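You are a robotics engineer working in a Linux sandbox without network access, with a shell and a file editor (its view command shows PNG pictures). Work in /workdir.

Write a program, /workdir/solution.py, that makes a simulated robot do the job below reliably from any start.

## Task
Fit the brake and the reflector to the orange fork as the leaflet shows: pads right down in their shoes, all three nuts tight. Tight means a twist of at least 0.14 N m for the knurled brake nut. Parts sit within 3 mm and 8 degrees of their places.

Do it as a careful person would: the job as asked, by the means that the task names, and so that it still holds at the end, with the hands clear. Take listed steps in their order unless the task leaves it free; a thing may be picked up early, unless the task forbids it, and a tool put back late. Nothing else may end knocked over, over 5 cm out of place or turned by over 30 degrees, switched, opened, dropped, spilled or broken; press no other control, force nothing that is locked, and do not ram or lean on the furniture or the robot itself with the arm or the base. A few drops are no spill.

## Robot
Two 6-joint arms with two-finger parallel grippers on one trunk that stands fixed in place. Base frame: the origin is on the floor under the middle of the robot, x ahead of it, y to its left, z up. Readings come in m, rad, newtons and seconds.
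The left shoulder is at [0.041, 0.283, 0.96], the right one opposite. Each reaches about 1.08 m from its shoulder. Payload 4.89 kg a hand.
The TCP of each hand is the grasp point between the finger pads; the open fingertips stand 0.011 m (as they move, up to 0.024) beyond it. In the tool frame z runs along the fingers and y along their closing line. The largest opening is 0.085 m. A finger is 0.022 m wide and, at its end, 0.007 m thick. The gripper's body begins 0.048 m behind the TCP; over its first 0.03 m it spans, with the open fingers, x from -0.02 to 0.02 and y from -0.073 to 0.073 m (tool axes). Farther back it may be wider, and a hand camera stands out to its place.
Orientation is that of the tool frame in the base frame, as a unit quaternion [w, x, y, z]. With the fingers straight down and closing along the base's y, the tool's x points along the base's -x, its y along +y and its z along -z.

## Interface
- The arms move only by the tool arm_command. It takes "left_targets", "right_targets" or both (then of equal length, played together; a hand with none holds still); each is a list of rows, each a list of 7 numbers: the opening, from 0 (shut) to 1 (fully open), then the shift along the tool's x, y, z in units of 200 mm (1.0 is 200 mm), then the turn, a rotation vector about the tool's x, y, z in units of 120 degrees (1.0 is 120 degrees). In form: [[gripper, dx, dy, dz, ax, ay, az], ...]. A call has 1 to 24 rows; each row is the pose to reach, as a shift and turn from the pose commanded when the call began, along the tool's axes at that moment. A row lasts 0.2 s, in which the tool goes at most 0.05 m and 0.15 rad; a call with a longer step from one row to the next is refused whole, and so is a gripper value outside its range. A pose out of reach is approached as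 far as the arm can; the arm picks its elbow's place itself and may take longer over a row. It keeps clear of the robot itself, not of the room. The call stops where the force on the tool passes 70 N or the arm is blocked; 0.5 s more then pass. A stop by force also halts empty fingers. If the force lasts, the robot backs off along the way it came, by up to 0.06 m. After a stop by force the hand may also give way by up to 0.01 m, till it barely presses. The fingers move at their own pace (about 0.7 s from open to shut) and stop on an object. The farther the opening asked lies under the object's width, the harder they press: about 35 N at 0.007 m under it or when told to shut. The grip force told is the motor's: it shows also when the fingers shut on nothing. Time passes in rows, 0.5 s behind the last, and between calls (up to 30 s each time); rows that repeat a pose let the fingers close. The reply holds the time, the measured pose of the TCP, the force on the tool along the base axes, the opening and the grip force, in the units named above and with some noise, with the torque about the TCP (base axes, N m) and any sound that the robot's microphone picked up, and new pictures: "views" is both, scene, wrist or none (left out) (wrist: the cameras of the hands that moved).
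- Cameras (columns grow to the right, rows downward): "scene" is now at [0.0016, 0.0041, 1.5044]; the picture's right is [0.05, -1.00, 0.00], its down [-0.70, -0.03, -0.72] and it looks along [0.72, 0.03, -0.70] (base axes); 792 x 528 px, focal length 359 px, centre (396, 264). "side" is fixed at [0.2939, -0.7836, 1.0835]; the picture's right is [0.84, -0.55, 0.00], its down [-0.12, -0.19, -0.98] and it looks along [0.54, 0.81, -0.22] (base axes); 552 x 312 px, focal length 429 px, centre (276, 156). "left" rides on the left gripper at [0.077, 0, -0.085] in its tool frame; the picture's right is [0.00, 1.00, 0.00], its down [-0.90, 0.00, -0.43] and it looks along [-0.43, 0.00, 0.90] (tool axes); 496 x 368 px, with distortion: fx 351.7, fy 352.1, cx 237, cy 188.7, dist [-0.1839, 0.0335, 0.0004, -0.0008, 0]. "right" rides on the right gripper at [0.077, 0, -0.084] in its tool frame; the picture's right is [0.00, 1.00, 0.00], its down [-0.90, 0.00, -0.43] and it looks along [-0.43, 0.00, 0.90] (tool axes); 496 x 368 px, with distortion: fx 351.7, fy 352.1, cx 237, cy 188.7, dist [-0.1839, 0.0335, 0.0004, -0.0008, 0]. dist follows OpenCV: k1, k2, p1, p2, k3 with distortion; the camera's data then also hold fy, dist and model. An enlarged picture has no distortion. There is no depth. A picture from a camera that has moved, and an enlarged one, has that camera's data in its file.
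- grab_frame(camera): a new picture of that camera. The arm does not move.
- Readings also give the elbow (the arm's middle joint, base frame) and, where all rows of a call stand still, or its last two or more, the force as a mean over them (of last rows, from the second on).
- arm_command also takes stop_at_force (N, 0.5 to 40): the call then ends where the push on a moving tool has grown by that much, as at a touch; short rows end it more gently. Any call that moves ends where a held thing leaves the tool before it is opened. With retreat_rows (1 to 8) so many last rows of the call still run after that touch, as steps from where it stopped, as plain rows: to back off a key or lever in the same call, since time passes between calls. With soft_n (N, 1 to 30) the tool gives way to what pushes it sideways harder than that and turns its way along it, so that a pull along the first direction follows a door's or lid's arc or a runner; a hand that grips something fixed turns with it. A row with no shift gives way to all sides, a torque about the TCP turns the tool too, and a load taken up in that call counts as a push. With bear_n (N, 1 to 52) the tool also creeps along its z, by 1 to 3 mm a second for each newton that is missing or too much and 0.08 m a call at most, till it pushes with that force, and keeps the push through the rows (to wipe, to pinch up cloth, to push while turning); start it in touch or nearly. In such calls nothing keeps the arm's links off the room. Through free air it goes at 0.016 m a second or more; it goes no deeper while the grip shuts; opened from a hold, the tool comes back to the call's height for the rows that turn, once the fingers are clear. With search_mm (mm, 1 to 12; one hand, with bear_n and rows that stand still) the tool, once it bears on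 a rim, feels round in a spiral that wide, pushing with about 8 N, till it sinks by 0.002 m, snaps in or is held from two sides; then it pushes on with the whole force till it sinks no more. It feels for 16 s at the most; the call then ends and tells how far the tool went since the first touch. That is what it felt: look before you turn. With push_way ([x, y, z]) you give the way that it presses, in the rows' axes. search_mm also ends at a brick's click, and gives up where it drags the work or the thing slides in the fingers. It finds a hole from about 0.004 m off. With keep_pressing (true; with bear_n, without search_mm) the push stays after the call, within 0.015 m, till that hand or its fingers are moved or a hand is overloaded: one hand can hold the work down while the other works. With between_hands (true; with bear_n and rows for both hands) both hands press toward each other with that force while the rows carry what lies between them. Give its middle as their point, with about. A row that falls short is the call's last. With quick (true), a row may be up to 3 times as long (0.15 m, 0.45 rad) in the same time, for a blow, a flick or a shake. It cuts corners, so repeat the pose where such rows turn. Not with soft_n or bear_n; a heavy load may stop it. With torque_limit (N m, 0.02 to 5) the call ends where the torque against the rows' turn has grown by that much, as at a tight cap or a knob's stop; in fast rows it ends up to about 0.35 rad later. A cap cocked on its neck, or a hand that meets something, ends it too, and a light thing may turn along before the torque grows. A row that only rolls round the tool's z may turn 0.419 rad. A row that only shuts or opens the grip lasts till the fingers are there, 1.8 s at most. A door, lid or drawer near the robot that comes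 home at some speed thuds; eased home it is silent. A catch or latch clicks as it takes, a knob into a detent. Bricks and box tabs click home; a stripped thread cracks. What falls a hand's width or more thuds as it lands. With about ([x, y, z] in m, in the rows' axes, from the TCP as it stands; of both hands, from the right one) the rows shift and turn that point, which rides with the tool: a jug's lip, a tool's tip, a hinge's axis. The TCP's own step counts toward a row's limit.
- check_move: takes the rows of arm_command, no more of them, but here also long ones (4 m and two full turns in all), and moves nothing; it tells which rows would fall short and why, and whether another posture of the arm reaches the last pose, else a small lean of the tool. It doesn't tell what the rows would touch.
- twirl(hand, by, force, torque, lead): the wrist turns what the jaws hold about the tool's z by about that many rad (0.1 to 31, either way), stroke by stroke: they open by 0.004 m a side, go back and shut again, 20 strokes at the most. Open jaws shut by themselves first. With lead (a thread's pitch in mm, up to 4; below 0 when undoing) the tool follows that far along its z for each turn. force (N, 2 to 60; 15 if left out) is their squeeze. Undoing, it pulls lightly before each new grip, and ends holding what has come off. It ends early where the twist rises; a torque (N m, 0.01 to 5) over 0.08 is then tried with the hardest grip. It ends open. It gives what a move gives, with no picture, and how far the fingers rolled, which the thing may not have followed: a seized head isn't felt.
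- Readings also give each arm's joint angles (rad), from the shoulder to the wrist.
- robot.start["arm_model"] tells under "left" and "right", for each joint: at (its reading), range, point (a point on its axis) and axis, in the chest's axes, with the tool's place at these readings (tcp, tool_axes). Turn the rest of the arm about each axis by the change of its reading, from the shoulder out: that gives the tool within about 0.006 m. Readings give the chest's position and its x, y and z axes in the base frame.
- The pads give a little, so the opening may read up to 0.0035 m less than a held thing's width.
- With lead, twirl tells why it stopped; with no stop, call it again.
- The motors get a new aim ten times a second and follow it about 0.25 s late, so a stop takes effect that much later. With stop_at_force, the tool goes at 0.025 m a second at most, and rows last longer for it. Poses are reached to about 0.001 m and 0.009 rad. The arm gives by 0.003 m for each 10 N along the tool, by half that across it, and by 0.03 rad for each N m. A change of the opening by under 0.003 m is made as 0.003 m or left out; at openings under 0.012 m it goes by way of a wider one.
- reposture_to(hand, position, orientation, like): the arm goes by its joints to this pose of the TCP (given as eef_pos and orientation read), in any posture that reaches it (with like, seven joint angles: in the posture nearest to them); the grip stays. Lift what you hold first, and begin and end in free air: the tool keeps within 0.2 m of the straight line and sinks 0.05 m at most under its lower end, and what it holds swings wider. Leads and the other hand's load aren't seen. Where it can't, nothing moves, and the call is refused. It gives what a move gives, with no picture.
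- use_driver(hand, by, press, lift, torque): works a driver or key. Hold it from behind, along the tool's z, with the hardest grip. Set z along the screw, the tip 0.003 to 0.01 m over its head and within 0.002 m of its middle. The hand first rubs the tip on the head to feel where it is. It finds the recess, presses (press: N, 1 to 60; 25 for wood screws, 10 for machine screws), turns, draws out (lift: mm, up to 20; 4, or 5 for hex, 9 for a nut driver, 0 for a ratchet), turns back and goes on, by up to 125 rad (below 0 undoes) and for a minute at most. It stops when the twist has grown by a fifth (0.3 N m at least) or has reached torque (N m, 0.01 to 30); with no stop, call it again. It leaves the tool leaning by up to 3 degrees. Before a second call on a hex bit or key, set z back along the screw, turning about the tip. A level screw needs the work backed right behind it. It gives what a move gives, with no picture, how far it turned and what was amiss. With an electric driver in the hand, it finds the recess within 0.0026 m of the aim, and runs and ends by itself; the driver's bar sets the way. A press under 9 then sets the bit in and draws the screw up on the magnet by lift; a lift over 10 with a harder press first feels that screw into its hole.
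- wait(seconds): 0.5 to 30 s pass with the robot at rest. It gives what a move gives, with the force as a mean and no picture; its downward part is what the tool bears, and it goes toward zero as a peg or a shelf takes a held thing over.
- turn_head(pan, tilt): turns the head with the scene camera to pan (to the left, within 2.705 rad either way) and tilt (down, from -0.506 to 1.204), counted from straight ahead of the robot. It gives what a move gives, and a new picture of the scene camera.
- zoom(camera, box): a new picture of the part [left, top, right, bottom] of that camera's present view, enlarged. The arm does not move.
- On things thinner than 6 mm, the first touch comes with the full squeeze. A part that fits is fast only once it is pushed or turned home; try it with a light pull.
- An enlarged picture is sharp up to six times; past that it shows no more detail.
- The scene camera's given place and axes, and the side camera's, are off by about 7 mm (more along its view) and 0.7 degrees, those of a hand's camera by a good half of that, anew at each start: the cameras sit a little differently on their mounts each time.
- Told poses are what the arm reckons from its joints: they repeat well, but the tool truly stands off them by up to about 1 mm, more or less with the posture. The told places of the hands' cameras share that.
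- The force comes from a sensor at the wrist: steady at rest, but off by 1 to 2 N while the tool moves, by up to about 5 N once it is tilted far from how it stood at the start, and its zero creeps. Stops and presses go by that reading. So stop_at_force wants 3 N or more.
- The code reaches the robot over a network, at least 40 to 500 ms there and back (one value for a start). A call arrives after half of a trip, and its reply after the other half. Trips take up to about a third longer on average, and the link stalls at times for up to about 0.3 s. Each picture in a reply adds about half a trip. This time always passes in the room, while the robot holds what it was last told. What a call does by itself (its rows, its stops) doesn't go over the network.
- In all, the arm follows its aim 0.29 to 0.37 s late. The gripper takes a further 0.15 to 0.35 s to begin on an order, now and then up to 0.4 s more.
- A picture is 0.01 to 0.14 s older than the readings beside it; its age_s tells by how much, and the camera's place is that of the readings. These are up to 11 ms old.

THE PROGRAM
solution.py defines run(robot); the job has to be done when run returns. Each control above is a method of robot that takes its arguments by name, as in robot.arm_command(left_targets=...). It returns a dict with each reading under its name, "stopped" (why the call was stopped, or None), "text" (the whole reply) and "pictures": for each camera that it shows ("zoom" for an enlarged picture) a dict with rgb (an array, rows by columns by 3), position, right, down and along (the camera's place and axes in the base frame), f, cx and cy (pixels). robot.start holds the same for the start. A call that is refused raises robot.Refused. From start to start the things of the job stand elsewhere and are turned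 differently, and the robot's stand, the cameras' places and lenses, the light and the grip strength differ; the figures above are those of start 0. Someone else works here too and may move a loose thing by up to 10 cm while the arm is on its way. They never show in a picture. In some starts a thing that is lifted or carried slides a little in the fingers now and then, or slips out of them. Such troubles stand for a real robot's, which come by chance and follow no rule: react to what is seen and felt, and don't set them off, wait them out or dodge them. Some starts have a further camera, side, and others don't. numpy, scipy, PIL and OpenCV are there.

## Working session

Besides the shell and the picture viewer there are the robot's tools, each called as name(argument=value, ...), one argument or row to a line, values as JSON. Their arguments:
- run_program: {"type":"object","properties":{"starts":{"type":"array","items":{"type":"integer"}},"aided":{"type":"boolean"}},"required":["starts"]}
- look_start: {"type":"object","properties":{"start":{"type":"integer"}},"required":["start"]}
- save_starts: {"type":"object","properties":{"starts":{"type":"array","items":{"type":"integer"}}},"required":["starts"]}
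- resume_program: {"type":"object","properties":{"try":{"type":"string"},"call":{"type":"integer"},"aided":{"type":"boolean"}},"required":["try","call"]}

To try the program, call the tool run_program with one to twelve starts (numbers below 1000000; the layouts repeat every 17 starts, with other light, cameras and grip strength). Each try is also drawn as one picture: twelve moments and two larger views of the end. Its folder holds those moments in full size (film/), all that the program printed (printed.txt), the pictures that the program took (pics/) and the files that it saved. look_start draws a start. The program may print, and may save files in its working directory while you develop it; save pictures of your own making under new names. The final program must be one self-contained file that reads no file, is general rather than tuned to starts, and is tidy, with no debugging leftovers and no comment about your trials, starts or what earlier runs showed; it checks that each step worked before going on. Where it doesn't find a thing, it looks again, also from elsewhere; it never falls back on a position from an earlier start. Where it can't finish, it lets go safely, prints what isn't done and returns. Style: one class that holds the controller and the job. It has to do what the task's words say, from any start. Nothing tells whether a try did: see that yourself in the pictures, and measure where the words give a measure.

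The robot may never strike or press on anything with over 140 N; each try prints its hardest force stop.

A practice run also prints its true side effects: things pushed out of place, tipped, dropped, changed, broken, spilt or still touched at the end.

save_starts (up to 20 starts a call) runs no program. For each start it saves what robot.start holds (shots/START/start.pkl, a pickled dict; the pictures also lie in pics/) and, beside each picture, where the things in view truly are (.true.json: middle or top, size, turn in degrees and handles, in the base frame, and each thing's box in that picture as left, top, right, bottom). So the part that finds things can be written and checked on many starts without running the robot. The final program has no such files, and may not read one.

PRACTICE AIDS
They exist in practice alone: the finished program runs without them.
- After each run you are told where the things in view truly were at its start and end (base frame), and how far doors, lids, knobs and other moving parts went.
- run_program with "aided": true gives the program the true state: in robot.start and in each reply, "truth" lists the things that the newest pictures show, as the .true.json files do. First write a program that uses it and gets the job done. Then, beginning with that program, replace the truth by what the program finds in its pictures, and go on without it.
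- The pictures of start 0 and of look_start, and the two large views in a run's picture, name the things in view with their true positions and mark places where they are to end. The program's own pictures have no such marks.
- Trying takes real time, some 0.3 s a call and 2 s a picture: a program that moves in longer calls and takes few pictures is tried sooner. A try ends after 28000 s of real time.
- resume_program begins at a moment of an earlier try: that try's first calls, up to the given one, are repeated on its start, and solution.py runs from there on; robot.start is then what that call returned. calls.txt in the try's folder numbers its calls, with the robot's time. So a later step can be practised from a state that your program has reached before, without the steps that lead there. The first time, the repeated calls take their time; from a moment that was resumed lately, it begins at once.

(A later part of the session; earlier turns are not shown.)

```bash
cd /workdir; wc -l src/*.py; cat src/a_geom.py src/b_kit.py
```

```text
  207 src/a_geom.py
  152 src/b_kit.py
  225 src/c_vision.py
  216 src/d_control.py
  630 src/e_job.py
 1430 total
"""Fit the rim brake and the reflector to the fork in its jig.

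Lengths are in mm, angles in rad, and a pose is a 4 x 4 matrix. The kit's frame
lies on the board, midway between the two brake studs, with x toward the crown.
A part's frame lies at its leading end, with z up once it is fitted.
"""
import contextlib
import itertools
from types import SimpleNamespace as Record

import cv2
import numpy as np
from numpy.linalg import inv, norm
from scipy.optimize import least_squares
from scipy.spatial.distance import cdist
from scipy.spatial.transform import Rotation

HANDS = ("left", "right")
DEG = np.pi / 180
UP = np.array([0.0, 0.0, 1.0])
PINCH = np.array([0.0, 0.0, 17.0])  # where the fingers hold a part, in the tool's frame
SHOULDERS = {"left": np.array([60, 420, 960]), "right": np.array([60, -420, 960])}


# ------------------------------------------------------------------ poses and arms

def unit(v):
    return v / np.maximum(norm(v, axis=-1, keepdims=True), 1e-12)


def twist(values):
    """Poses from rows of a shift and a rotation vector."""
    values = np.asarray(values, float)
    poses = np.broadcast_to(np.eye(4), values.shape[:-1] + (4, 4)).copy()
    poses[..., :3, :3] = Rotation.from_rotvec(values[..., 3:]).as_matrix()
    poses[..., :3, 3] = values[..., :3]
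    return poses


def untwist(pose):
    return np.r_[pose[:3, 3], Rotation.from_matrix(pose[:3, :3]).as_rotvec()]


def shift(x=0.0, y=0.0, z=0.0):
    return twist([x, y, z, 0, 0, 0])


def turn(x=0.0, y=0.0, z=0.0):
    return twist([0, 0, 0, x, y, z])


def from_axes(x, y, z, origin):
    pose = np.eye(4)
    pose[:3] = np.column_stack([x, y, z, origin])
    left, _, right = np.linalg.svd(pose[:3, :3])
    pose[:3, :3] = left @ right
    return pose


def carry(pose, points):
    """Points given in a pose's frame, in the frame around it; takes a stack of poses too."""
    return points @ np.swapaxes(pose[..., :3, :3], -1, -2) + pose[..., None, :3, 3]


def swung(axis, pose, start, end, step=0.14):
    """A pose turned round the z of `axis` in even steps from one angle to another."""
    angles = np.linspace(start, end, int(abs(end - start) / step) + 2)
    return axis @ twist(np.outer(angles, [0, 0, 0, 0, 0, 1])) @ inv(axis) @ pose


def leaning(lean, heading):
    """The tool leaning toward a heading, its closing line level and its camera on top."""
    return turn(z=heading) @ turn(y=-lean) @ turn(x=np.pi)


def wrist_joints(hand, tools):
    """Where the three joints of the wrist lie at these tool poses, from the hand back to the forearm."""
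    side = 1 if hand == "right" else -1
    last = tools[..., :3, 3] - 242 * tools[..., :3, 2]
    way = last - SHOULDERS[hand]
    pan = np.arctan2(way[..., 1], way[..., 0]) - side * np.arcsin(np.minimum(1, 134 / norm(way[..., :2], axis=-1)))
    across = np.stack([-np.sin(pan), np.cos(pan), 0 * pan], -1)
    middle = last - 100 * unit(np.cross(tools[..., :3, 2], across))
    return np.stack([last, middle, middle - side * 134 * across], -2)


def posture(hand, tools):
    """The roll of the last joint at these tool poses, and the reach to spare (below 0: none)."""
    last, middle, first = np.moveaxis(wrist_joints(hand, tools), -2, 0)
    roll = np.arctan2(((last - middle) * tools[..., :3, 1]).sum(-1), ((middle - last) * tools[..., :3, 0]).sum(-1))
    bent = abs((unit(middle - first) * tools[..., :3, 2]).sum(-1)) < 0.92
    return roll, np.where(bent, 816 - norm(first - SHOULDERS[hand], axis=-1), -1.0)


def reach(hand, tools):
    """The reach to spare, or below 0 where the last joint is too near its stop."""
    roll, spare = posture(hand, tools)
    return np.where(abs(roll) < 2.95, spare, -1.0)


# ------------------------------------------------------------------ shapes

def circle(radius, x=0.0, y=0.0, corners=32):
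    angles = (np.arange(corners) + 0.5) * 2 * np.pi / corners
    return np.c_[x + radius * np.cos(angles), y + radius * np.sin(angles)]


def oblong(x0, x1, y0, y1):
    return np.array([(x0, y0), (x1, y0), (x1, y1), (x0, y1)], float)


def prism(outline, z0, z1, upper=None, axes=(0, 1, 2)):
    """A convex solid between two outlines."""
    ends = (outline, z0), (outline if upper is None else upper, z1)
    return [np.c_[np.array(flat, float), np.full(len(flat), z)][:, axes] for flat, z in ends]


def box(x0, x1, y0, y1, z0, z1):
    return prism(oblong(x0, x1, y0, y1), z0, z1)


def rod(radius, z0, z1, x=0.0, y=0.0, tip=None):
    return prism(circle(radius, x, y), z0, z1, circle(tip or radius, x, y))


def rim(outline, z):
    """An edge in an upward face, such as the mouth of a hole."""
    return prism(outline, z, z)[:1]


def moved(pose, pieces):
    return [[carry(pose, end) for end in piece] for piece in pieces]


def make_shape(pieces, step=1.5):
    """Convex solids, and points along their edges with the two faces that meet there."""
    solids, edges = [], []
    for piece in pieces:
        low, high = piece[0], piece[-1]
        low_next, high_next, n = np.roll(low, -1, 0), np.roll(high, -1, 0), len(low)
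        if len(piece) == 1:
            up = unit(np.cross(low[1] - low[0], low[2] - low[1]))
            edges += [(a, b, up, up, False, -1) for a, b in zip(low, low_next)]
            continue
        lid = np.cross(low[1] - low[0], low[2] - low[1])
        faces = unit(np.vstack([np.cross(low_next - low, high - low), lid, lid]))
        anchors, corners = np.vstack([low, low[0], high[0]]), np.vstack(piece)
        middle = corners.mean(0)
        faces *= np.sign(((anchors - middle) * faces).sum(1))[:, None]
        for i in range(n):
            edges += [(low[i], low_next[i], faces[i], faces[n], False, len(solids)),
                      (high[i], high_next[i], faces[i], faces[n + 1], False, len(solids)),
                      (low[i], high[i], faces[i], faces[(i - 1) % n], n > 12, len(solids))]
        solids.append(Record(faces=faces, levels=(faces * anchors).sum(1), corners=corners, middle=middle,
                             radius=norm(corners - middle, axis=1).max()))
    start, end, face_a, face_b, smooth, owner = (np.array(column) for column in zip(*edges))
    counts = np.maximum(1, np.round(norm(end - start, axis=1) / step)).astype(int)
    edge = np.repeat(np.arange(len(start)), counts)
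    part = np.concatenate([(np.arange(count) + 0.5) / count for count in counts])
    points = start[edge] + (end - start)[edge] * part[:, None]
    bare = np.ones(len(points), bool)
    for index, solid in enumerate(solids):
        bare &= np.isin(owner[edge], (index, -1)) | (outside([solid], points) > 0.1)
    edge = edge[bare]
    return Record(solids=solids, points=points[bare], along=unit(end - start)[edge],
                  face_a=face_a[edge], face_b=face_b[edge], smooth=smooth[edge])


def outside(solids, points):
    """About how far each point lies outside the solids."""
    return np.min([(points @ solid.faces.T - solid.levels).max(-1) for solid in solids], 0)


def filling(shape, count):
    """Points spread evenly through a shape."""
    cloud = np.random.default_rng(0).uniform(shape.points.min(0), shape.points.max(0), (40 * count, 3))
    return cloud[outside(shape.solids, cloud) < 0][:count]


def hidden(solids, points, eye):
    """Which points have one of the solids between themselves and the eye."""
    covered, rays = np.zeros(len(points), bool), unit(points - eye)
    for solid in solids:
        offset = solid.middle - eye
        near = np.flatnonzero(offset @ offset - (rays @ offset) ** 2 < solid.radius ** 2)
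        if len(near):
            rate = (eye - points[near]) @ solid.faces.T
            cross = (solid.levels - 0.08 - points[near] @ solid.faces.T) / np.where(rate, rate, 1e-9)
            covered[near] |= np.where(rate < 0, cross, 0).max(1).clip(0) < np.where(rate < 0, 1, cross).min(1)
    return covered


def finger_tip(gap):
    """How far the fingertips stand beyond the TCP."""
    return 24 - 13 * (max(gap - 10, 0) / 75) ** 2


def finger_boxes(gap):
    """The finger on the tool's +y side, as boxes."""
    tip, half = finger_tip(gap), gap / 2
    return [(-11, 11, half, half + 7, tip - 38, tip), (-8, 8, half, half + 14, tip - 50, tip - 9),
            (-20, 20, half, half + 27, -50, tip - 42)]


def fingers(gap):
    finger = [box(*sides) for sides in finger_boxes(gap)]
    return make_shape(finger + moved(turn(z=np.pi), finger), 50)


# ------------------------------------------------------------------ the kit

def brake_arm(side):
    """The cradle arm has its shoe on the side +1, the clamp arm on the side -1."""
    pieces = [rod(11.5, 0, 16), rod(1.4, -3.3, 0, x=-9),
              prism([(0, -8.4), (42, -7.2), (42, 6.1), (0, 8.4)], 6.9, 16),
              prism([(42, -7.2), (102.5, 2.2), (102.5, 9.5), (42, 6.1)], 6.9, 16),
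              prism(circle(3, 30, 11, 16), 4, 16.3, axes=(0, 2, 1)), box(25.6, 34.4, -13.6, -6, 6.5, 15.5),
              box(21, 39, 16.3, 19.5, -33, 16), box(21, 39, 16.3, 24.1, -35, -33),
              prism([(21, 19.5), (23.5, 19.5), (25, 24.1), (21, 24.1)], -33, 16),
              prism([(39, 19.5), (36.5, 19.5), (35, 24.1), (39, 24.1)], -33, 16),
              box(96, 107.7, 0, 11.8, 5.6, 17) if side > 0 else prism(circle(5.7, 97.6, 5.9, 6), 16, 19.8)]
    return moved(np.diag([1, side, 1, 1]), pieces) + [rim(circle(5.1), 16)]


def pad():
    whole = [(-6, -3.93), (6, -3.93), (3.8, 3.93), (-3.8, 3.93)]
    end = [(-4.8, -3.05), (4.8, -3.05), (2.55, 3.05), (-2.55, 3.05)]
    return [prism(end, 0, 1.8, whole), prism(whole, 2, 58), prism(whole, 58.2, 60, end)]


def booster():
    """Its holes count fourfold, since its outline tells little of how it is turned."""
    angles = np.linspace(-122, 122, 25) * DEG
    spine = np.c_[29.9 + 51.7 * np.cos(angles), 50 * np.sin(angles)]
    out = 8.9 * unit(np.c_[50 * np.cos(angles), 51.7 * np.sin(angles)])
    inner, outer = spine - out, spine + out
    return ([prism([inner[i], outer[i], outer[i + 1], inner[i + 1]], 0, 5) for i in range(len(angles) - 1)]
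            + [piece for y in (-42, 42) for piece in [rod(9, 0, 5, y=y)] + 4 * [rim(circle(3.5, y=y), 5)]])


def reflector():
    body = [(28, -22), (32, -26), (60, -26), (64, -22), (64, 22), (60, 26), (32, 26), (28, 22)]
    return [box(-9, 29, -9, 9, 0, 3), prism(body, 0, 8), box(30.4, 61.5, -23.5, 23.5, 8, 10.1),
            rim(circle(3.5), 3), rim(circle(2.95, 19), 3)]


def ring(radius, height):
    return [rod(radius, 0, height), rim(circle(3.95), height)]


def boss():
    return [box(-14, 12, -11, 11, -5, 0), rod(4, 0, 15.7), rod(3, 15.7, 41.2), rod(3, 41.2, 43, tip=2),
            rim(oblong(-11, -7, -2, 2), 0)]


def crown():
    return [box(-10, 52, -9.4, 9.4, -8, 0), rod(3, 0, 11.5), rod(3, 11.5, 13, tip=2), rod(2.5, 0, 5.5, x=19)]


def rest():
    return [rod(6, 0, 42), rod(4, 42, 50), box(69, 81, -15, 15, 0, 47)]


def pocket():
    return [box(-11, 11, -8.7, 8.7, 0, 14), rim(oblong(-7, 7, -4.7, 4.7), 14)]


def peg():
    return [rod(5.2, 0, 12), rod(2.6, 12, 14.5, tip=2.2)]


def tubes(radius, height, *bends):
    """Level tubes from each point of the board to the next."""
    return [moved(shift(x0, y0, height) @ turn(z=np.arctan2(y1 - y0, x1 - x0)) @ turn(y=np.pi / 2),
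                  [prism(circle(radius, corners=16), 0, np.hypot(x1 - x0, y1 - y0))])[0]
            for (x0, y0), (x1, y1) in zip(bends, bends[1:])]


def make_thing(name, pieces, pose, **more):
    """Something on the board, with a thinned cloud of its points for keeping clear of it."""
    shape = make_shape(pieces)
    cloud = shape.points[np.unique(np.round(shape.points / 2), axis=0, return_index=True)[1]]
    return Record(name=name, pieces=pieces, shape=shape, pose=pose, cloud=cloud, **more)


def make_part(name, pieces, colour, home, sites, stands=(), marks=((0, 0, 0),), sight=0.0, is_round=False, flip=None,
              lying=(np.eye(4),), propped=()):
    """A loose part. Each site is a point between two faces to grip, their heading, their distance and a cost.

    As it is fitted, the camera should see its marks, looking `sight` away from straight down. It is the same
    again after a `flip`. It rests on the board at the tilts `lying`, and against something at those `propped`.
    """
    part = make_thing(name, pieces, home, colour=colour, sites=sites, stands=stands, marks=np.array(marks, float),
                      sight=sight, is_round=is_round, fitted=False, nudges=0, last_seen=None)
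    part.filling = filling(part.shape, 70)
    part.middle = shift(*part.filling.mean(0))
    part.size = norm(part.shape.points - part.middle[:3, 3], axis=1).max()
    part.spins = np.array([turn(z=count * SPIN) for count in range(round(2 * np.pi / SPIN) if is_round else 1)])
    part.flips = [np.eye(4)] if flip is None else [np.eye(4), flip]
    part.lying, part.propped = ([shift(z=-carry(tilt @ inv(part.middle), part.cloud)[:, 2].min()) @ tilt @ inv(part.middle)
                                 for tilt in tilts] for tilts in (lying, propped))
    return part


def make_seat(base, pose, depth, drop=0.0, push=0.0, play=3.5, slew=np.pi, threaded=False):
    """A place on a base, reached straight down through `depth`.

    The last `drop` of that is left to gravity, or else the part is pushed home with `push` newtons.
    A part is on its seat when it shows no more than `play` above it and `slew` askew.
    """
    return Record(base=base, pose=pose, depth=depth, drop=drop, push=push, play=play, slew=slew, threaded=threaded)


def pose_on(seat, height=0.0):
    return seat.base.pose @ shift(z=height) @ seat.pose


def offset(part, seat):
    """The shift and the turn of a part from where it lies on a seat."""
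    return untwist(inv(pose_on(seat)) @ part.pose)


def is_caught(part, seat):
    """Whether a part is so far down its way to a seat that it can't fall off."""
    off = offset(part, seat)
    return norm(off[:2]) < 3 and -4 < off[2] < seat.depth / 2 + 3


def is_on(part, seat):
    off = offset(part, seat)
    return norm(off[:2]) < 2 and -4 < off[2] < seat.play and abs(off[5]) <= seat.slew * (1 + part.nudges)


def ground(points):
    """The height to stay above at these points of the kit's frame, allowing for clutter off the board."""
    aside, back = abs(points[..., 0]), points[..., 1]
    zones = [aside > 690, back > 150, (aside > 460) & (back > -60), (aside < 226) & (abs(back) < 70),
             (aside < 424) & (back > -239)]
    return np.select(zones, [1000, 260, 130, 6, 0], -9)


def heights(part, pose):
    """How far above the ground the points of a part lie."""
    points = carry(pose, part.cloud)
    return points[:, 2] - ground(points)


BENCH_HEIGHT = 740
NUT_WIDTH, PITCH = 18, 1
TIGHT, SURELY_TIGHT = 0.15, 0.17  # N m: the 0.14 asked for, with margins for the sensor's noise
SPIN, FIRST_TURN = 7.5 * DEG, 30 * DEG
NEAR, FAR, CROWN = shift(0, -42, 66), shift(0, 42, 66), shift(135, 0, 68)
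STUDS = moved(NEAR, boss()) + moved(FAR, boss()) + moved(CROWN, crown())
LEGS = [tube for side in (-1, 1) for tube in tubes(11.5, 48, *np.array(
    [(-240, 52), (70, 46), (95, 39), (113, 22), (119, 0)]) * [1, side])]
PLATE = [box(-190, 225, -68, 68, 0, 6)]
JIG = (LEGS + PLATE + tubes(19, 48, (120, 0), (150, 0)) + tubes(15, 48, (150, 0), (255, 0))
       + [box(75, 87, -7, 7, 6, 96), box(205, 219, -18, 18, 6, 66), box(202, 222, -22, 22, 6, 46)]
       + [box(-178, -150, y - 17, y + 17, 6, 67) for y in (-51, 51)])
```

```bash
cd /workdir; cat src/c_vision.py src/d_control.py
```

```text
# ------------------------------------------------------------------ pictures

def make_view(picture, mount=np.eye(4), screens=()):
    """An undistorted picture with its camera, and the shapes that stand in its way."""
    told = from_axes(picture["right"], picture["down"], picture["along"], 1000 * np.array(picture["position"]))
    image = cv2.GaussianBlur(np.log(picture["rgb"].astype("f4") + 25), (0, 0), 0.7)
    return Record(rgb=picture["rgb"], image=image, told=told, camera=told @ mount, f=picture["f"],
                  centre=np.array([picture["cx"], picture["cy"]]) - 0.5, screens=list(screens), edges=None)


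def project(view, points):
    local = (points - view.camera[:3, 3]) @ view.camera[:3, :3]
    return local[..., :2] / np.maximum(local[..., 2:], 1) * view.f + view.centre


def in_frame(view, pixels):
    return ((pixels > 3) & (pixels < np.array(view.rgb.shape[1::-1]) - 4)).all(-1)


def pixel_index(view, pixels):
    index = np.clip(pixels + 0.5, 0, np.array(view.rgb.shape[1::-1]) - 1).astype(int)
    return index[..., 1], index[..., 0]


def pixels_per_mm(view, point):
    return view.f / norm(point - view.camera[:3, 3])


def calibrate(views):
    """How a hand's camera truly sits on its mount, from the points that several views share.

    Gives that pose and the points, or None where the views share too few.
    """
    sift, features, pairs = cv2.SIFT_create(contrastThreshold=0.015), [], []
    for view in views:
        spots, looks = sift.detectAndCompute(cv2.cvtColor(view.rgb, cv2.COLOR_RGB2GRAY), None)
        if len(spots) > 10:
            flat = (np.array([spot.pt for spot in spots]) - 0.25 - view.centre) / view.f
            features.append((view.told, np.c_[flat, np.ones(len(flat))], looks))
    for (told_a, rays_a, looks_a), (told_b, rays_b, looks_b) in itertools.combinations(features, 2):
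        if norm((told_a - told_b)[:3, 3]) > 20:
            pairs += [(told_a, rays_a[best.queryIdx], told_b, rays_b[best.trainIdx])
                      for best, second in cv2.BFMatcher().knnMatch(looks_a, looks_b, k=2)
                      if best.distance < 0.7 * second.distance]
    if len(pairs) < 60:
        return None
    told_a, rays_a, told_b, rays_b = (np.array(column) for column in zip(*pairs))

    def crossings(values):
        a, b = told_a @ twist(values), told_b @ twist(values)
        way_a, way_b = np.einsum("nij,nj->ni", a[:, :3, :3], rays_a), np.einsum("nij,nj->ni", b[:, :3, :3], rays_b)
        across, base = np.cross(way_a, way_b), (b - a)[:, :3, 3]
        depth = (np.cross(base, way_b) * across).sum(1) / (across ** 2).sum(1)
        return (unit(across) * base).sum(1) * 220 / depth, a[:, :3, 3] + way_a * depth[:, None], depth

    values, usual = np.zeros(6), np.repeat([50, 0.1], 3)
    misses, _, depth = crossings(values)
    sound = (abs(misses) < 12) & (depth > 80) & (depth < 450)
    for scale in (3, 1, 0.3):
        values = least_squares(lambda v: np.r_[crossings(v)[0][sound], v / usual], values,
                               loss="cauchy", f_scale=scale, x_scale=usual).x
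    misses, points, _ = crossings(values)
    points = points[sound & (abs(misses) < 0.5)]
    return (twist(values), points) if len(points) > 50 else None


def visible(view, shape, pose, screens=()):
    """The numbers of the shape's edge points that show in a view."""
    eye = view.camera[None, :3, 3]
    own_eye = carry(inv(pose), eye)[0]
    sight = unit(own_eye - shape.points)
    front_a, front_b = (sight * shape.face_a).sum(1) > 0, (sight * shape.face_b).sum(1) > 0
    seen = np.flatnonzero(np.where(shape.smooth, front_a != front_b, front_a | front_b)
                          & (abs((sight * shape.along).sum(1)) < 0.96)
                          & in_frame(view, project(view, carry(pose, shape.points))))
    for other, place in [(shape, pose)] + [screen for screen in (*view.screens, *screens) if screen[0] is not shape]:
        points = carry(inv(place) @ pose, shape.points[seen])
        seen = seen[~hidden(other.solids, points, carry(inv(place), eye)[0])]
    return seen


def edge_distances(view):
    """For each of eight directions, how far each pixel is from an edge that runs that way."""
    if view.edges is None:
        smooth = cv2.GaussianBlur(view.image, (0, 0), 1.0)
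        dx, dy = (cv2.Sobel(smooth, cv2.CV_32F, *order) * 1000 for order in ((1, 0), (0, 1)))
        level = max(2.5 * np.median(np.hypot(dx, dy).max(2)), 120)
        on_edge = cv2.Canny(dx.astype("i2"), dy.astype("i2"), 0.7 * level, 1.4 * level, L2gradient=True) > 0
        way = np.arctan2(-2 * (dx * dy).sum(2), (dy ** 2 - dx ** 2).sum(2))
        view.edges = np.array([
            cv2.distanceTransform(np.uint8(~(on_edge & (np.cos(way - k * np.pi / 4) > 0.7))), cv2.DIST_L2, 3)
            for k in range(8)])
    return view.edges


def edge_scores(views, shape, poses, tolerance, screens=()):
    """For poses much like the first, the share of the shape's edges that the pictures bear out."""
    hits = [np.zeros((len(poses), 10))]
    for view in views:
        seen = visible(view, shape, poses[0], screens)
        seen = seen[::1 + len(seen) // 250]
        pixels = project(view, carry(poses, shape.points[seen]))
        way = project(view, carry(poses, shape.points[seen] + shape.along[seen])) - pixels
        sector = np.round(np.arctan2(way[..., 1], way[..., 0]) * 8 / np.pi).astype(int) % 8
        distance = edge_distances(view)[(sector, *pixel_index(view, pixels))]
        hits.append(1 / (1 + (distance / max(1, tolerance * pixels_per_mm(view, poses[0, :3, 3]))) ** 2))
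    return np.hstack(hits).mean(1)


def edge_planes(view, shape, pose, seen, span):
    """Seek a picture's edge within span of each point: planes through the eye, and their weights."""
    points = carry(pose, shape.points[seen])
    pixels = project(view, points)
    along = unit(project(view, points + shape.along[seen] @ pose[:3, :3].T) - pixels)
    across, scale = along[:, ::-1] * [-1, 1], pixels_per_mm(view, points.mean(0))
    width = max(span * scale, 2)
    steps, profile = np.arange(-np.ceil(width) - 1.5, np.ceil(width) + 1.6, 0.5), 0
    for aside in np.array([-1, 0, 1]) * max(1, 0.4 * scale):
        grid = (pixels[:, None] + across[:, None] * steps[:, None] + along[:, None] * aside).astype("f4")
        profile = profile + cv2.remap(view.image, grid, None, cv2.INTER_LINEAR, borderMode=cv2.BORDER_REPLICATE) / 3
    slope, steps = norm(profile[:, 2:] - profile[:, :-2], axis=2), steps[2:-2]
    before, here, after = slope[:, :-2], slope[:, 1:-1], slope[:, 2:]
    merit = np.where((here >= before) & (here >= after), np.sqrt(here) * np.exp(-(steps / width) ** 2), 0)
    best = np.arange(len(seen)), merit.argmax(1)
    offset = steps[best[1]] + 0.25 * (before - after)[best] / np.minimum((before - 2 * here + after)[best], -1e-9)
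    level = ((pixels - view.centre) * across).sum(1) + offset
    planes = unit(np.c_[across, -level / view.f]) @ view.camera[:3, :3].T
    return planes, np.where(merit[best] > 0, np.minimum(1, here[best] / 0.08), 0)


def fit(views, shape, guess, slack, about=None, screens=()):
    """The pose near a guess at which a shape's edges lie on those in the pictures, and how well.

    slack is the likely error of the guess, along and about the axes of the frame `about`.
    """
    about = guess if about is None else about
    slack, rest, rng = np.maximum(slack, 1e-4), inv(about) @ guess, np.random.default_rng(0)
    extent = max(norm(carry(rest, shape.points).std(0)), 4)
    tolerance, herd = slack[:3].max() / 2, np.zeros((1, 6))
    spread = 1.3 * slack
    while tolerance > 0.3:
        herd = np.vstack([herd, herd[rng.integers(len(herd), size=700)] + spread * rng.normal(size=(700, 6))])
        scores = edge_scores(views, shape, about @ twist(herd) @ rest, tolerance, screens)
        herd = herd[np.argsort(0.002 * ((herd / slack) ** 2).sum(1) - scores)[:25]]
        spread = np.minimum(0.5 * slack, tolerance * np.repeat([1, 1 / extent], 3))
        tolerance *= 0.65
    values = herd[0]
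    for span in (1.2, 0.8, 0.6, 0.4, 0.4):
        pose, rows = about @ twist(values) @ rest, [np.zeros((0, 8))]
        for view in views:
            seen = visible(view, shape, pose, screens)
            if len(seen):
                planes, weights = edge_planes(view, shape, pose, seen, span)
                points = carry(pose, shape.points[seen])
                own, arms = planes @ about[:3, :3], carry(inv(about), points) - values[:3]
                misses = ((points - view.camera[:3, 3]) * planes).sum(1)
                rows.append(np.c_[own, np.cross(arms, own), misses, weights])
        rows, change = np.vstack(rows), np.zeros(6)
        slopes, misses, weights = rows[:, :6], rows[:, 6], rows[:, 7]
        for _ in range(5):
            weighed = slopes.T * weights ** 2 / (1 + ((misses + slopes @ change) * 3 / span) ** 2) / 0.5 ** 2
            change = -np.linalg.solve(weighed @ slopes + np.diag(slack ** -2), weighed @ misses + values / slack ** 2)
        values = values + change
    pose = about @ twist(values) @ rest
    return pose, edge_scores(views, shape, pose[None], 0.4, screens)[0]


def tint(view, colour):
    """How much each pixel has a colour, from 0 to 1; most of them count against the board's wood."""
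    red, green, blue = cv2.split(view.image)
    wood = (red - blue > -0.05) & (red - blue < 0.7) & (red > np.percentile(red, 25))
    redness, yellowness = (hue - np.median(hue[wood] if wood.any() else hue) for hue in (red - green, green - blue))
    shades = {"orange": [(red - blue - 0.8) / 0.3], "blue": [(blue - red - 0.05) / 0.2],
              "grey": [(-redness - yellowness - 0.05) / 0.12, (redness + 0.25) / 0.08],
              "red": [(redness - 0.3) / 0.2, (0.55 * redness - yellowness) / 0.1],
              "brass": [(yellowness - 0.1) / 0.15, (0.25 - redness) / 0.1]}[colour]
    return np.min(shades, 0).clip(0, 1)


def uncovered(view, screens):
    """1 at the pixels that none of these shapes covers, else 0."""
    mask = np.ones(view.rgb.shape[:2], "u1")
    for shape, pose in (*view.screens, *screens):
        for solid in shape.solids:
            corners = project(view, carry(pose, solid.corners)).clip(-9999, 9999)
            cv2.fillConvexPoly(mask, cv2.convexHull(corners.astype("i4")), 0)
    return cv2.erode(mask, np.ones((7, 7)))


def hunt(views, cues, poses, jitter, coarse, count, known=()):
    """Up to `count` unlike poses, bred from the given ones, that put points on blobs of their colour.

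    cues are pairs of a colour and points in the thing's frame; jitter weighs the base's six axes.
    What the known shapes cover is passed over.
    """
    rng, middle = np.random.default_rng(0), np.vstack([points for _, points in cues]).mean(0)
    corners = np.vstack([points[:12] for _, points in cues])
    extent = max(norm(corners.std(0)), 6)
    tints = [(view, points, tint(view, colour) * uncovered(view, known)) for view in views for colour, points in cues]
    for blur in np.geomspace(coarse, coarse / 6, 9):
        scores, shown = np.zeros(len(poses)), np.ones(len(poses))
        for view, points, shade in tints:
            scale = pixels_per_mm(view, poses[:, :3, 3].mean(0))
            blobs = (cv2.GaussianBlur(shade, (0, 0), 0.6 * blur * scale)
                     - cv2.GaussianBlur(shade, (0, 0), (1.2 * blur + 0.6 * coarse) * scale))
            pixels = project(view, carry(poses, points))
            inside = in_frame(view, pixels)
            scores += (blobs[pixel_index(view, pixels)] * inside).mean(1)
            shown += inside.mean(1)
        scores /= np.sqrt(shown * len(tints) ** 2 / (len(tints) + 1))
        order = np.argsort(-scores)[:3000]
        marks, leaders = carry(poses[order], corners), []
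        while len(order) and len(leaders) < 4 * count:
            leaders.append(order[0])
            unlike = norm(marks - marks[0], axis=2).mean(1) > 0.4 * extent
            order, marks = order[unlike], marks[unlike]
        best, scores = poses[leaders], scores[leaders]
        steps = twist(rng.normal(size=(200 * len(best), 6)) * jitter * blur * np.repeat([0.7, 0.7 / extent], 3))
        poses = np.repeat(best, 200, 0)
        pivots = carry(poses, middle[None])[:, 0]
        steps[:, :3, 3] += pivots - np.einsum("nij,nj->ni", steps[:, :3, :3], pivots)
        poses = np.vstack([best, steps @ poses])
    return best[:count], scores[:count]


# ------------------------------------------------------------------ the robot and the job

class BrakeFitter:
    """Drives the two arms and does the leaflet's steps. A RuntimeError tells of a mishap."""

    def __init__(self, robot):
        self.robot, self.reply = robot, robot.start
        self.aim = {hand: self.tool(hand) for hand in HANDS}
        self.opening = {hand: self.gap(hand) for hand in HANDS}
        self.lens = {hand: robot.start["pictures"][hand] for hand in HANDS}
        self.eye = {hand: inv(self.tool(hand)) @ make_view(self.lens[hand]).told for hand in HANDS}
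        self.mount = {hand: np.eye(4) for hand in HANDS}
        self.hand = self.kit = self.load = self.grip = self.width = self.origin = None
        self.lay_out()

    # ---- readings

    def tool(self, hand):
        w, x, y, z = self.reply[f"{hand}_orientation"]
        return twist(np.r_[1000 * np.array(self.reply[f"{hand}_eef_pos"]), Rotation.from_quat([x, y, z, w]).as_rotvec()])

    def gap(self, hand):
        return 1000 * self.reply[f"{hand}_finger_gap"]

    def force(self):
        return np.array(self.reply[f"{self.hand}_wrist_force"])

    # ---- motion of the hand in use

    def play(self, steps, **options):
        """Go through pairs of a tool pose and an opening; says whether one of the options stopped that."""
        hand = self.hand
        for first in range(0, len(steps), 20):
            batch, back = steps[first:first + 20], inv(self.aim[hand])
            rows = [[min(1.0, opening / 85), *(untwist(back @ pose) / np.repeat([200, 120 * DEG], 3)).tolist()]
                    for pose, opening in batch]
            self.reply = self.robot.arm_command(**{f"{hand}_targets": rows}, **options)
            self.aim[hand], self.opening[hand] = batch[-1]
            self.take_bearings(0 if self.reply["stopped"] else 5)
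            if self.load is not None and abs(self.gap(hand) - self.width + 1) > 3.5:
                self.lose(self.load, self.tool(hand) @ self.grip)
            if self.reply["stopped"]:
                if not options:
                    raise RuntimeError(self.reply["stopped"])
                return True
        return False

    def take_bearings(self, tolerance):
        """Reckon from where the tool stands, if that is farther than this from where it was sent."""
        stray = untwist(inv(self.aim[self.hand]) @ self.tool(self.hand))
        if max(norm(stray[:3]), 100 * norm(stray[3:])) > tolerance:
            self.aim[self.hand] = self.tool(self.hand)

    def follow(self, poses, **options):
        return self.play([(pose, self.opening[self.hand]) for pose in poses], **options)

    def line(self, start, goal, step=40):
        """Poses along a straight way, each within one row of the last."""
        way, swing = (goal - start)[:3, 3], untwist(inv(start) @ goal)[3:]
        count = int(max(norm(way) / step, norm(swing) / 0.13)) + 1
        return [shift(*way * part) @ start @ turn(*swing * part) for part in np.arange(1, count + 1) / count]

    def move(self, goal, step=40, **options):
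        return self.follow(self.line(self.aim[self.hand], goal, step), **options)

    def settle(self, goal, grip, size, tolerance):
        """Come down to the goal till a thing of this size, held with this grip, is right over its place."""
        aim, points = goal, carry(grip, np.array([[0, size, 0], [0, -size, 0]]))
        for _ in range(6):
            self.follow(self.line(self.aim[self.hand], shift(z=4) @ aim) + [shift(z=2) @ aim, aim])
            tool = self.tool(self.hand)
            miss = norm((carry(tool, points) - carry(goal, points))[:, :2], axis=1).max()
            if miss < tolerance:
                break
            aim = self.aim[self.hand] @ twist(0.8 * untwist(inv(tool) @ goal))
        if miss > 2.5:
            raise RuntimeError("the hand can't get over its place")

    def set_opening(self, opening):
        self.play([(self.aim[self.hand], opening)])

    def crossing(self, start, goal):
        """Poses between two in free air, spinning the way round that the last joint allows."""
        leans, spins = [], []
        for pose in (start, goal):
            hinge = np.cross(-UP, pose[:3, 2])
            leans.append(unit(hinge) * np.arctan2(norm(hinge), -pose[2, 2]))
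            upright = turn(*-leans[-1]) @ pose
            spins.append(np.arctan2(upright[1, 0], upright[0, 0]))
        way, swing = (goal - start)[:3, 3], leans[1] - leans[0]
        for spin in (spins[1] - spins[0] + np.pi) % (2 * np.pi) - np.pi + np.array([0, -2, 2]) * np.pi:
            count = int(max(norm(way) / 36, (norm(swing) + abs(spin)) / 0.13)) + 1
            poses = np.array([shift(*start[:3, 3] + way * part) @ turn(*leans[0] + swing * part)
                              @ turn(z=spins[0] + spin * part) @ turn(x=np.pi) for part in np.linspace(0, 1, count + 1)])
            if abs(np.diff(posture(self.hand, poses)[0])).max() < 1.5:
                return poses
        raise RuntimeError("the wrist has no way to its next pose")

    def travel(self, goal, land=True):
        """Rise as far as needed, cross, and come down to the goal or stay clear above it."""
        start = self.aim[self.hand]
        level, cloud = self.crossing(start, goal), self.obstacles()
        gap, room = (85, 7) if self.load is None else (self.gap(self.hand), 11)
        for floor in min(start[2, 3], goal[2, 3]) + np.arange(0, 301, 15):
            poses = level.copy()
            poses[:, 2, 3] = np.maximum(poses[:, 2, 3], floor)
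            for _ in range(40):
                poses[posture(self.hand, poses)[1] < 2, 0, 3] -= 3
            between = [pose for a, b in zip(poses, poses[1:]) for pose in self.line(a, b, 12)]
            if self.kit is None or all(self.clearance(self.hand, inv(self.kit) @ pose, gap, cloud, self.load) > room
                                       for pose in between):
                break
        stops = [start, *poses] + [goal] * land
        self.follow([pose for a, b in zip(stops, stops[1:]) if abs(a - b).max() > 1e-3 for pose in self.line(a, b, 45)])
        self.take_bearings(1)

    def use(self, hand):
        """Make this the hand in use, with the other one out of the way."""
        if self.hand not in (None, hand):
            self.park()
        self.hand = hand

    def park(self):
        side = 1 if self.hand == "left" else -1
        self.travel(shift(560, 400 * side, 1040) @ leaning(0.2, -0.9 * side))

    # ---- keeping clear

    def things(self, *left_out):
        return [thing for thing in self.fixtures + self.parts
                if thing.pose is not None and not any(thing is other for other in (self.load, *left_out))]

    def obstacles(self, *left_out):
        return np.vstack([carry(thing.pose, thing.cloud) for thing in self.things(*left_out)])

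    def clearance(self, hand, tool, gap, cloud, load=None):
        """About how far the hand and wrist stay from the cloud and the ground, all in the kit's frame.

        The ground counts as 1 mm lower, since the fingertips may touch it.
        """
        boxes = np.array(finger_boxes(gap) + [(-20, 20, 0, gap / 2 + 31, -78, -48), (-38, 38, 0, 63, -165, -78),
                                              (40, 100, 0, 45, -118, -68), (-46, 46, 0, 46, -290, -165)])
        middles, halves = (boxes[:, 1::2] + boxes[:, ::2]) / 2, (boxes[:, 1::2] - boxes[:, ::2]) / 2
        corners = (middles[:, None] + halves[:, None] * list(itertools.product((-1, 1), repeat=3))).reshape(-1, 3)
        corners = carry(tool, np.vstack([corners, corners * [1, -1, 1]]))
        joints = carry(inv(self.kit), wrist_joints(hand, self.kit @ tool))
        lowest = np.vstack([corners] + [joints + 62 * np.array(way) for way in
                                        ((0, 0, -1), (1, 0, 0), (-1, 0, 0), (0, 1, 0))])
        least = (lowest[:, 2] - ground(lowest)).min() + 1
        low = cloud[cloud[:, 2] > lowest[:, 2].min() - 12]
        if len(low):
            x, y, z = carry(inv(tool), low).T
            near = (abs(x) < 112) & (abs(y) < 112) & (z < 36)
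            near = np.array([x[near], abs(y[near]), z[near]])
            least = min(least, cdist(joints, low).min() - 62)
            least = (abs(near - middles[..., None]) - halves[..., None]).max(1).min(initial=least)
        if load is not None:
            least = min(least, heights(load, tool @ self.grip).min(), self.part_clearance(load, tool @ self.grip, cloud))
        return least

    def part_clearance(self, part, pose, cloud):
        near = carry(inv(pose), cloud[norm(cloud - (pose @ part.middle)[:3, 3], axis=1) < part.size + 15])
        return outside(part.shape.solids, near).min(initial=15)

    # ---- looking

    def look(self, point=None, half=None):
        """A view from the hand in use, whole or enlarged to show `half` mm each way from a point."""
        hand, lens = self.hand, self.lens[self.hand]
        size = np.array(lens["rgb"].shape[1::-1], float)
        centre = extent = size / 2
        if point is not None:
            local = carry(inv(self.tool(hand) @ self.eye[hand] @ self.mount[hand]), point[None])[0]
            flat = local[:2] / local[2]
            bent = flat * (1 + lens["dist"][0] * (flat @ flat) + lens["dist"][1] * (flat @ flat) ** 2)
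            extent = size * np.clip(lens["f"] * half / local[2] / size[1], 1 / 11, 0.5)
            centre = np.clip(bent * lens["f"] + [lens["cx"], lens["cy"]], extent, size - extent)
        shown = self.robot.zoom(camera=hand, box=[*(centre - extent).tolist(), *(centre + extent).tolist()])
        screens = [(fingers(self.gap(hand)), self.tool(hand))]
        if self.load is not None:
            screens.append((self.load.shape, self.tool(hand) @ self.grip))
        return make_view(shown["pictures"]["zoom"], self.mount[hand], screens)

    def vantages(self, hand, point, distance):
        """Tool poses that the hand can take with its camera on a point, from unlike sides and distances."""
        side, cloud = (-1 if hand == "left" else 1), self.obstacles()
        for lean, heading, farther in ((25, 40, 0.2), (50, 35, -0.1), (45, 100, 0.15), (-5, 100, -0.1), (-5, 35, 0.1),
                                       (62, 70, 0.1), (62, 35, 0.25), (45, 65, -0.1), (25, 75, 0)):
            pose = leaning(lean * DEG, side * heading * DEG)
            pose = shift(*point - (pose @ self.eye[hand] @ shift(z=distance * (1 + farther)))[:3, 3]) @ pose
            if reach(hand, pose) > 4 and self.clearance(hand, inv(self.kit) @ pose, 85, cloud) > 20:
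                yield pose

    def inspect(self, point, half, count, distance=210):
        """Views of a point of the kit's frame from several sides."""
        point, views = carry(self.kit, np.array([point]))[0], []
        if self.load is None:
            self.opening[self.hand] = 85
        for pose in itertools.islice(self.vantages(self.hand, point, distance), count):
            self.travel(pose)
            views.append(self.look(point, half))
        return views

    def look_twice(self, tool, point, half):
        """Two views of a point from either side of a tool pose, drawn back so that the fingers hide little."""
        views = []
        for back, aside in ((45, 30), (30, -25)):
            self.travel(shift(*aside * unit(tool[:2, 1]) - back * unit(tool[:2, 0])) @ tool, land=False)
            views.append(self.look(point, half))
        return views

    def screens(self, *left_out):
        """What on the board may hide a thing from the camera."""
        return [(thing.shape, self.kit @ thing.pose) for thing in self.things(*left_out)]
```

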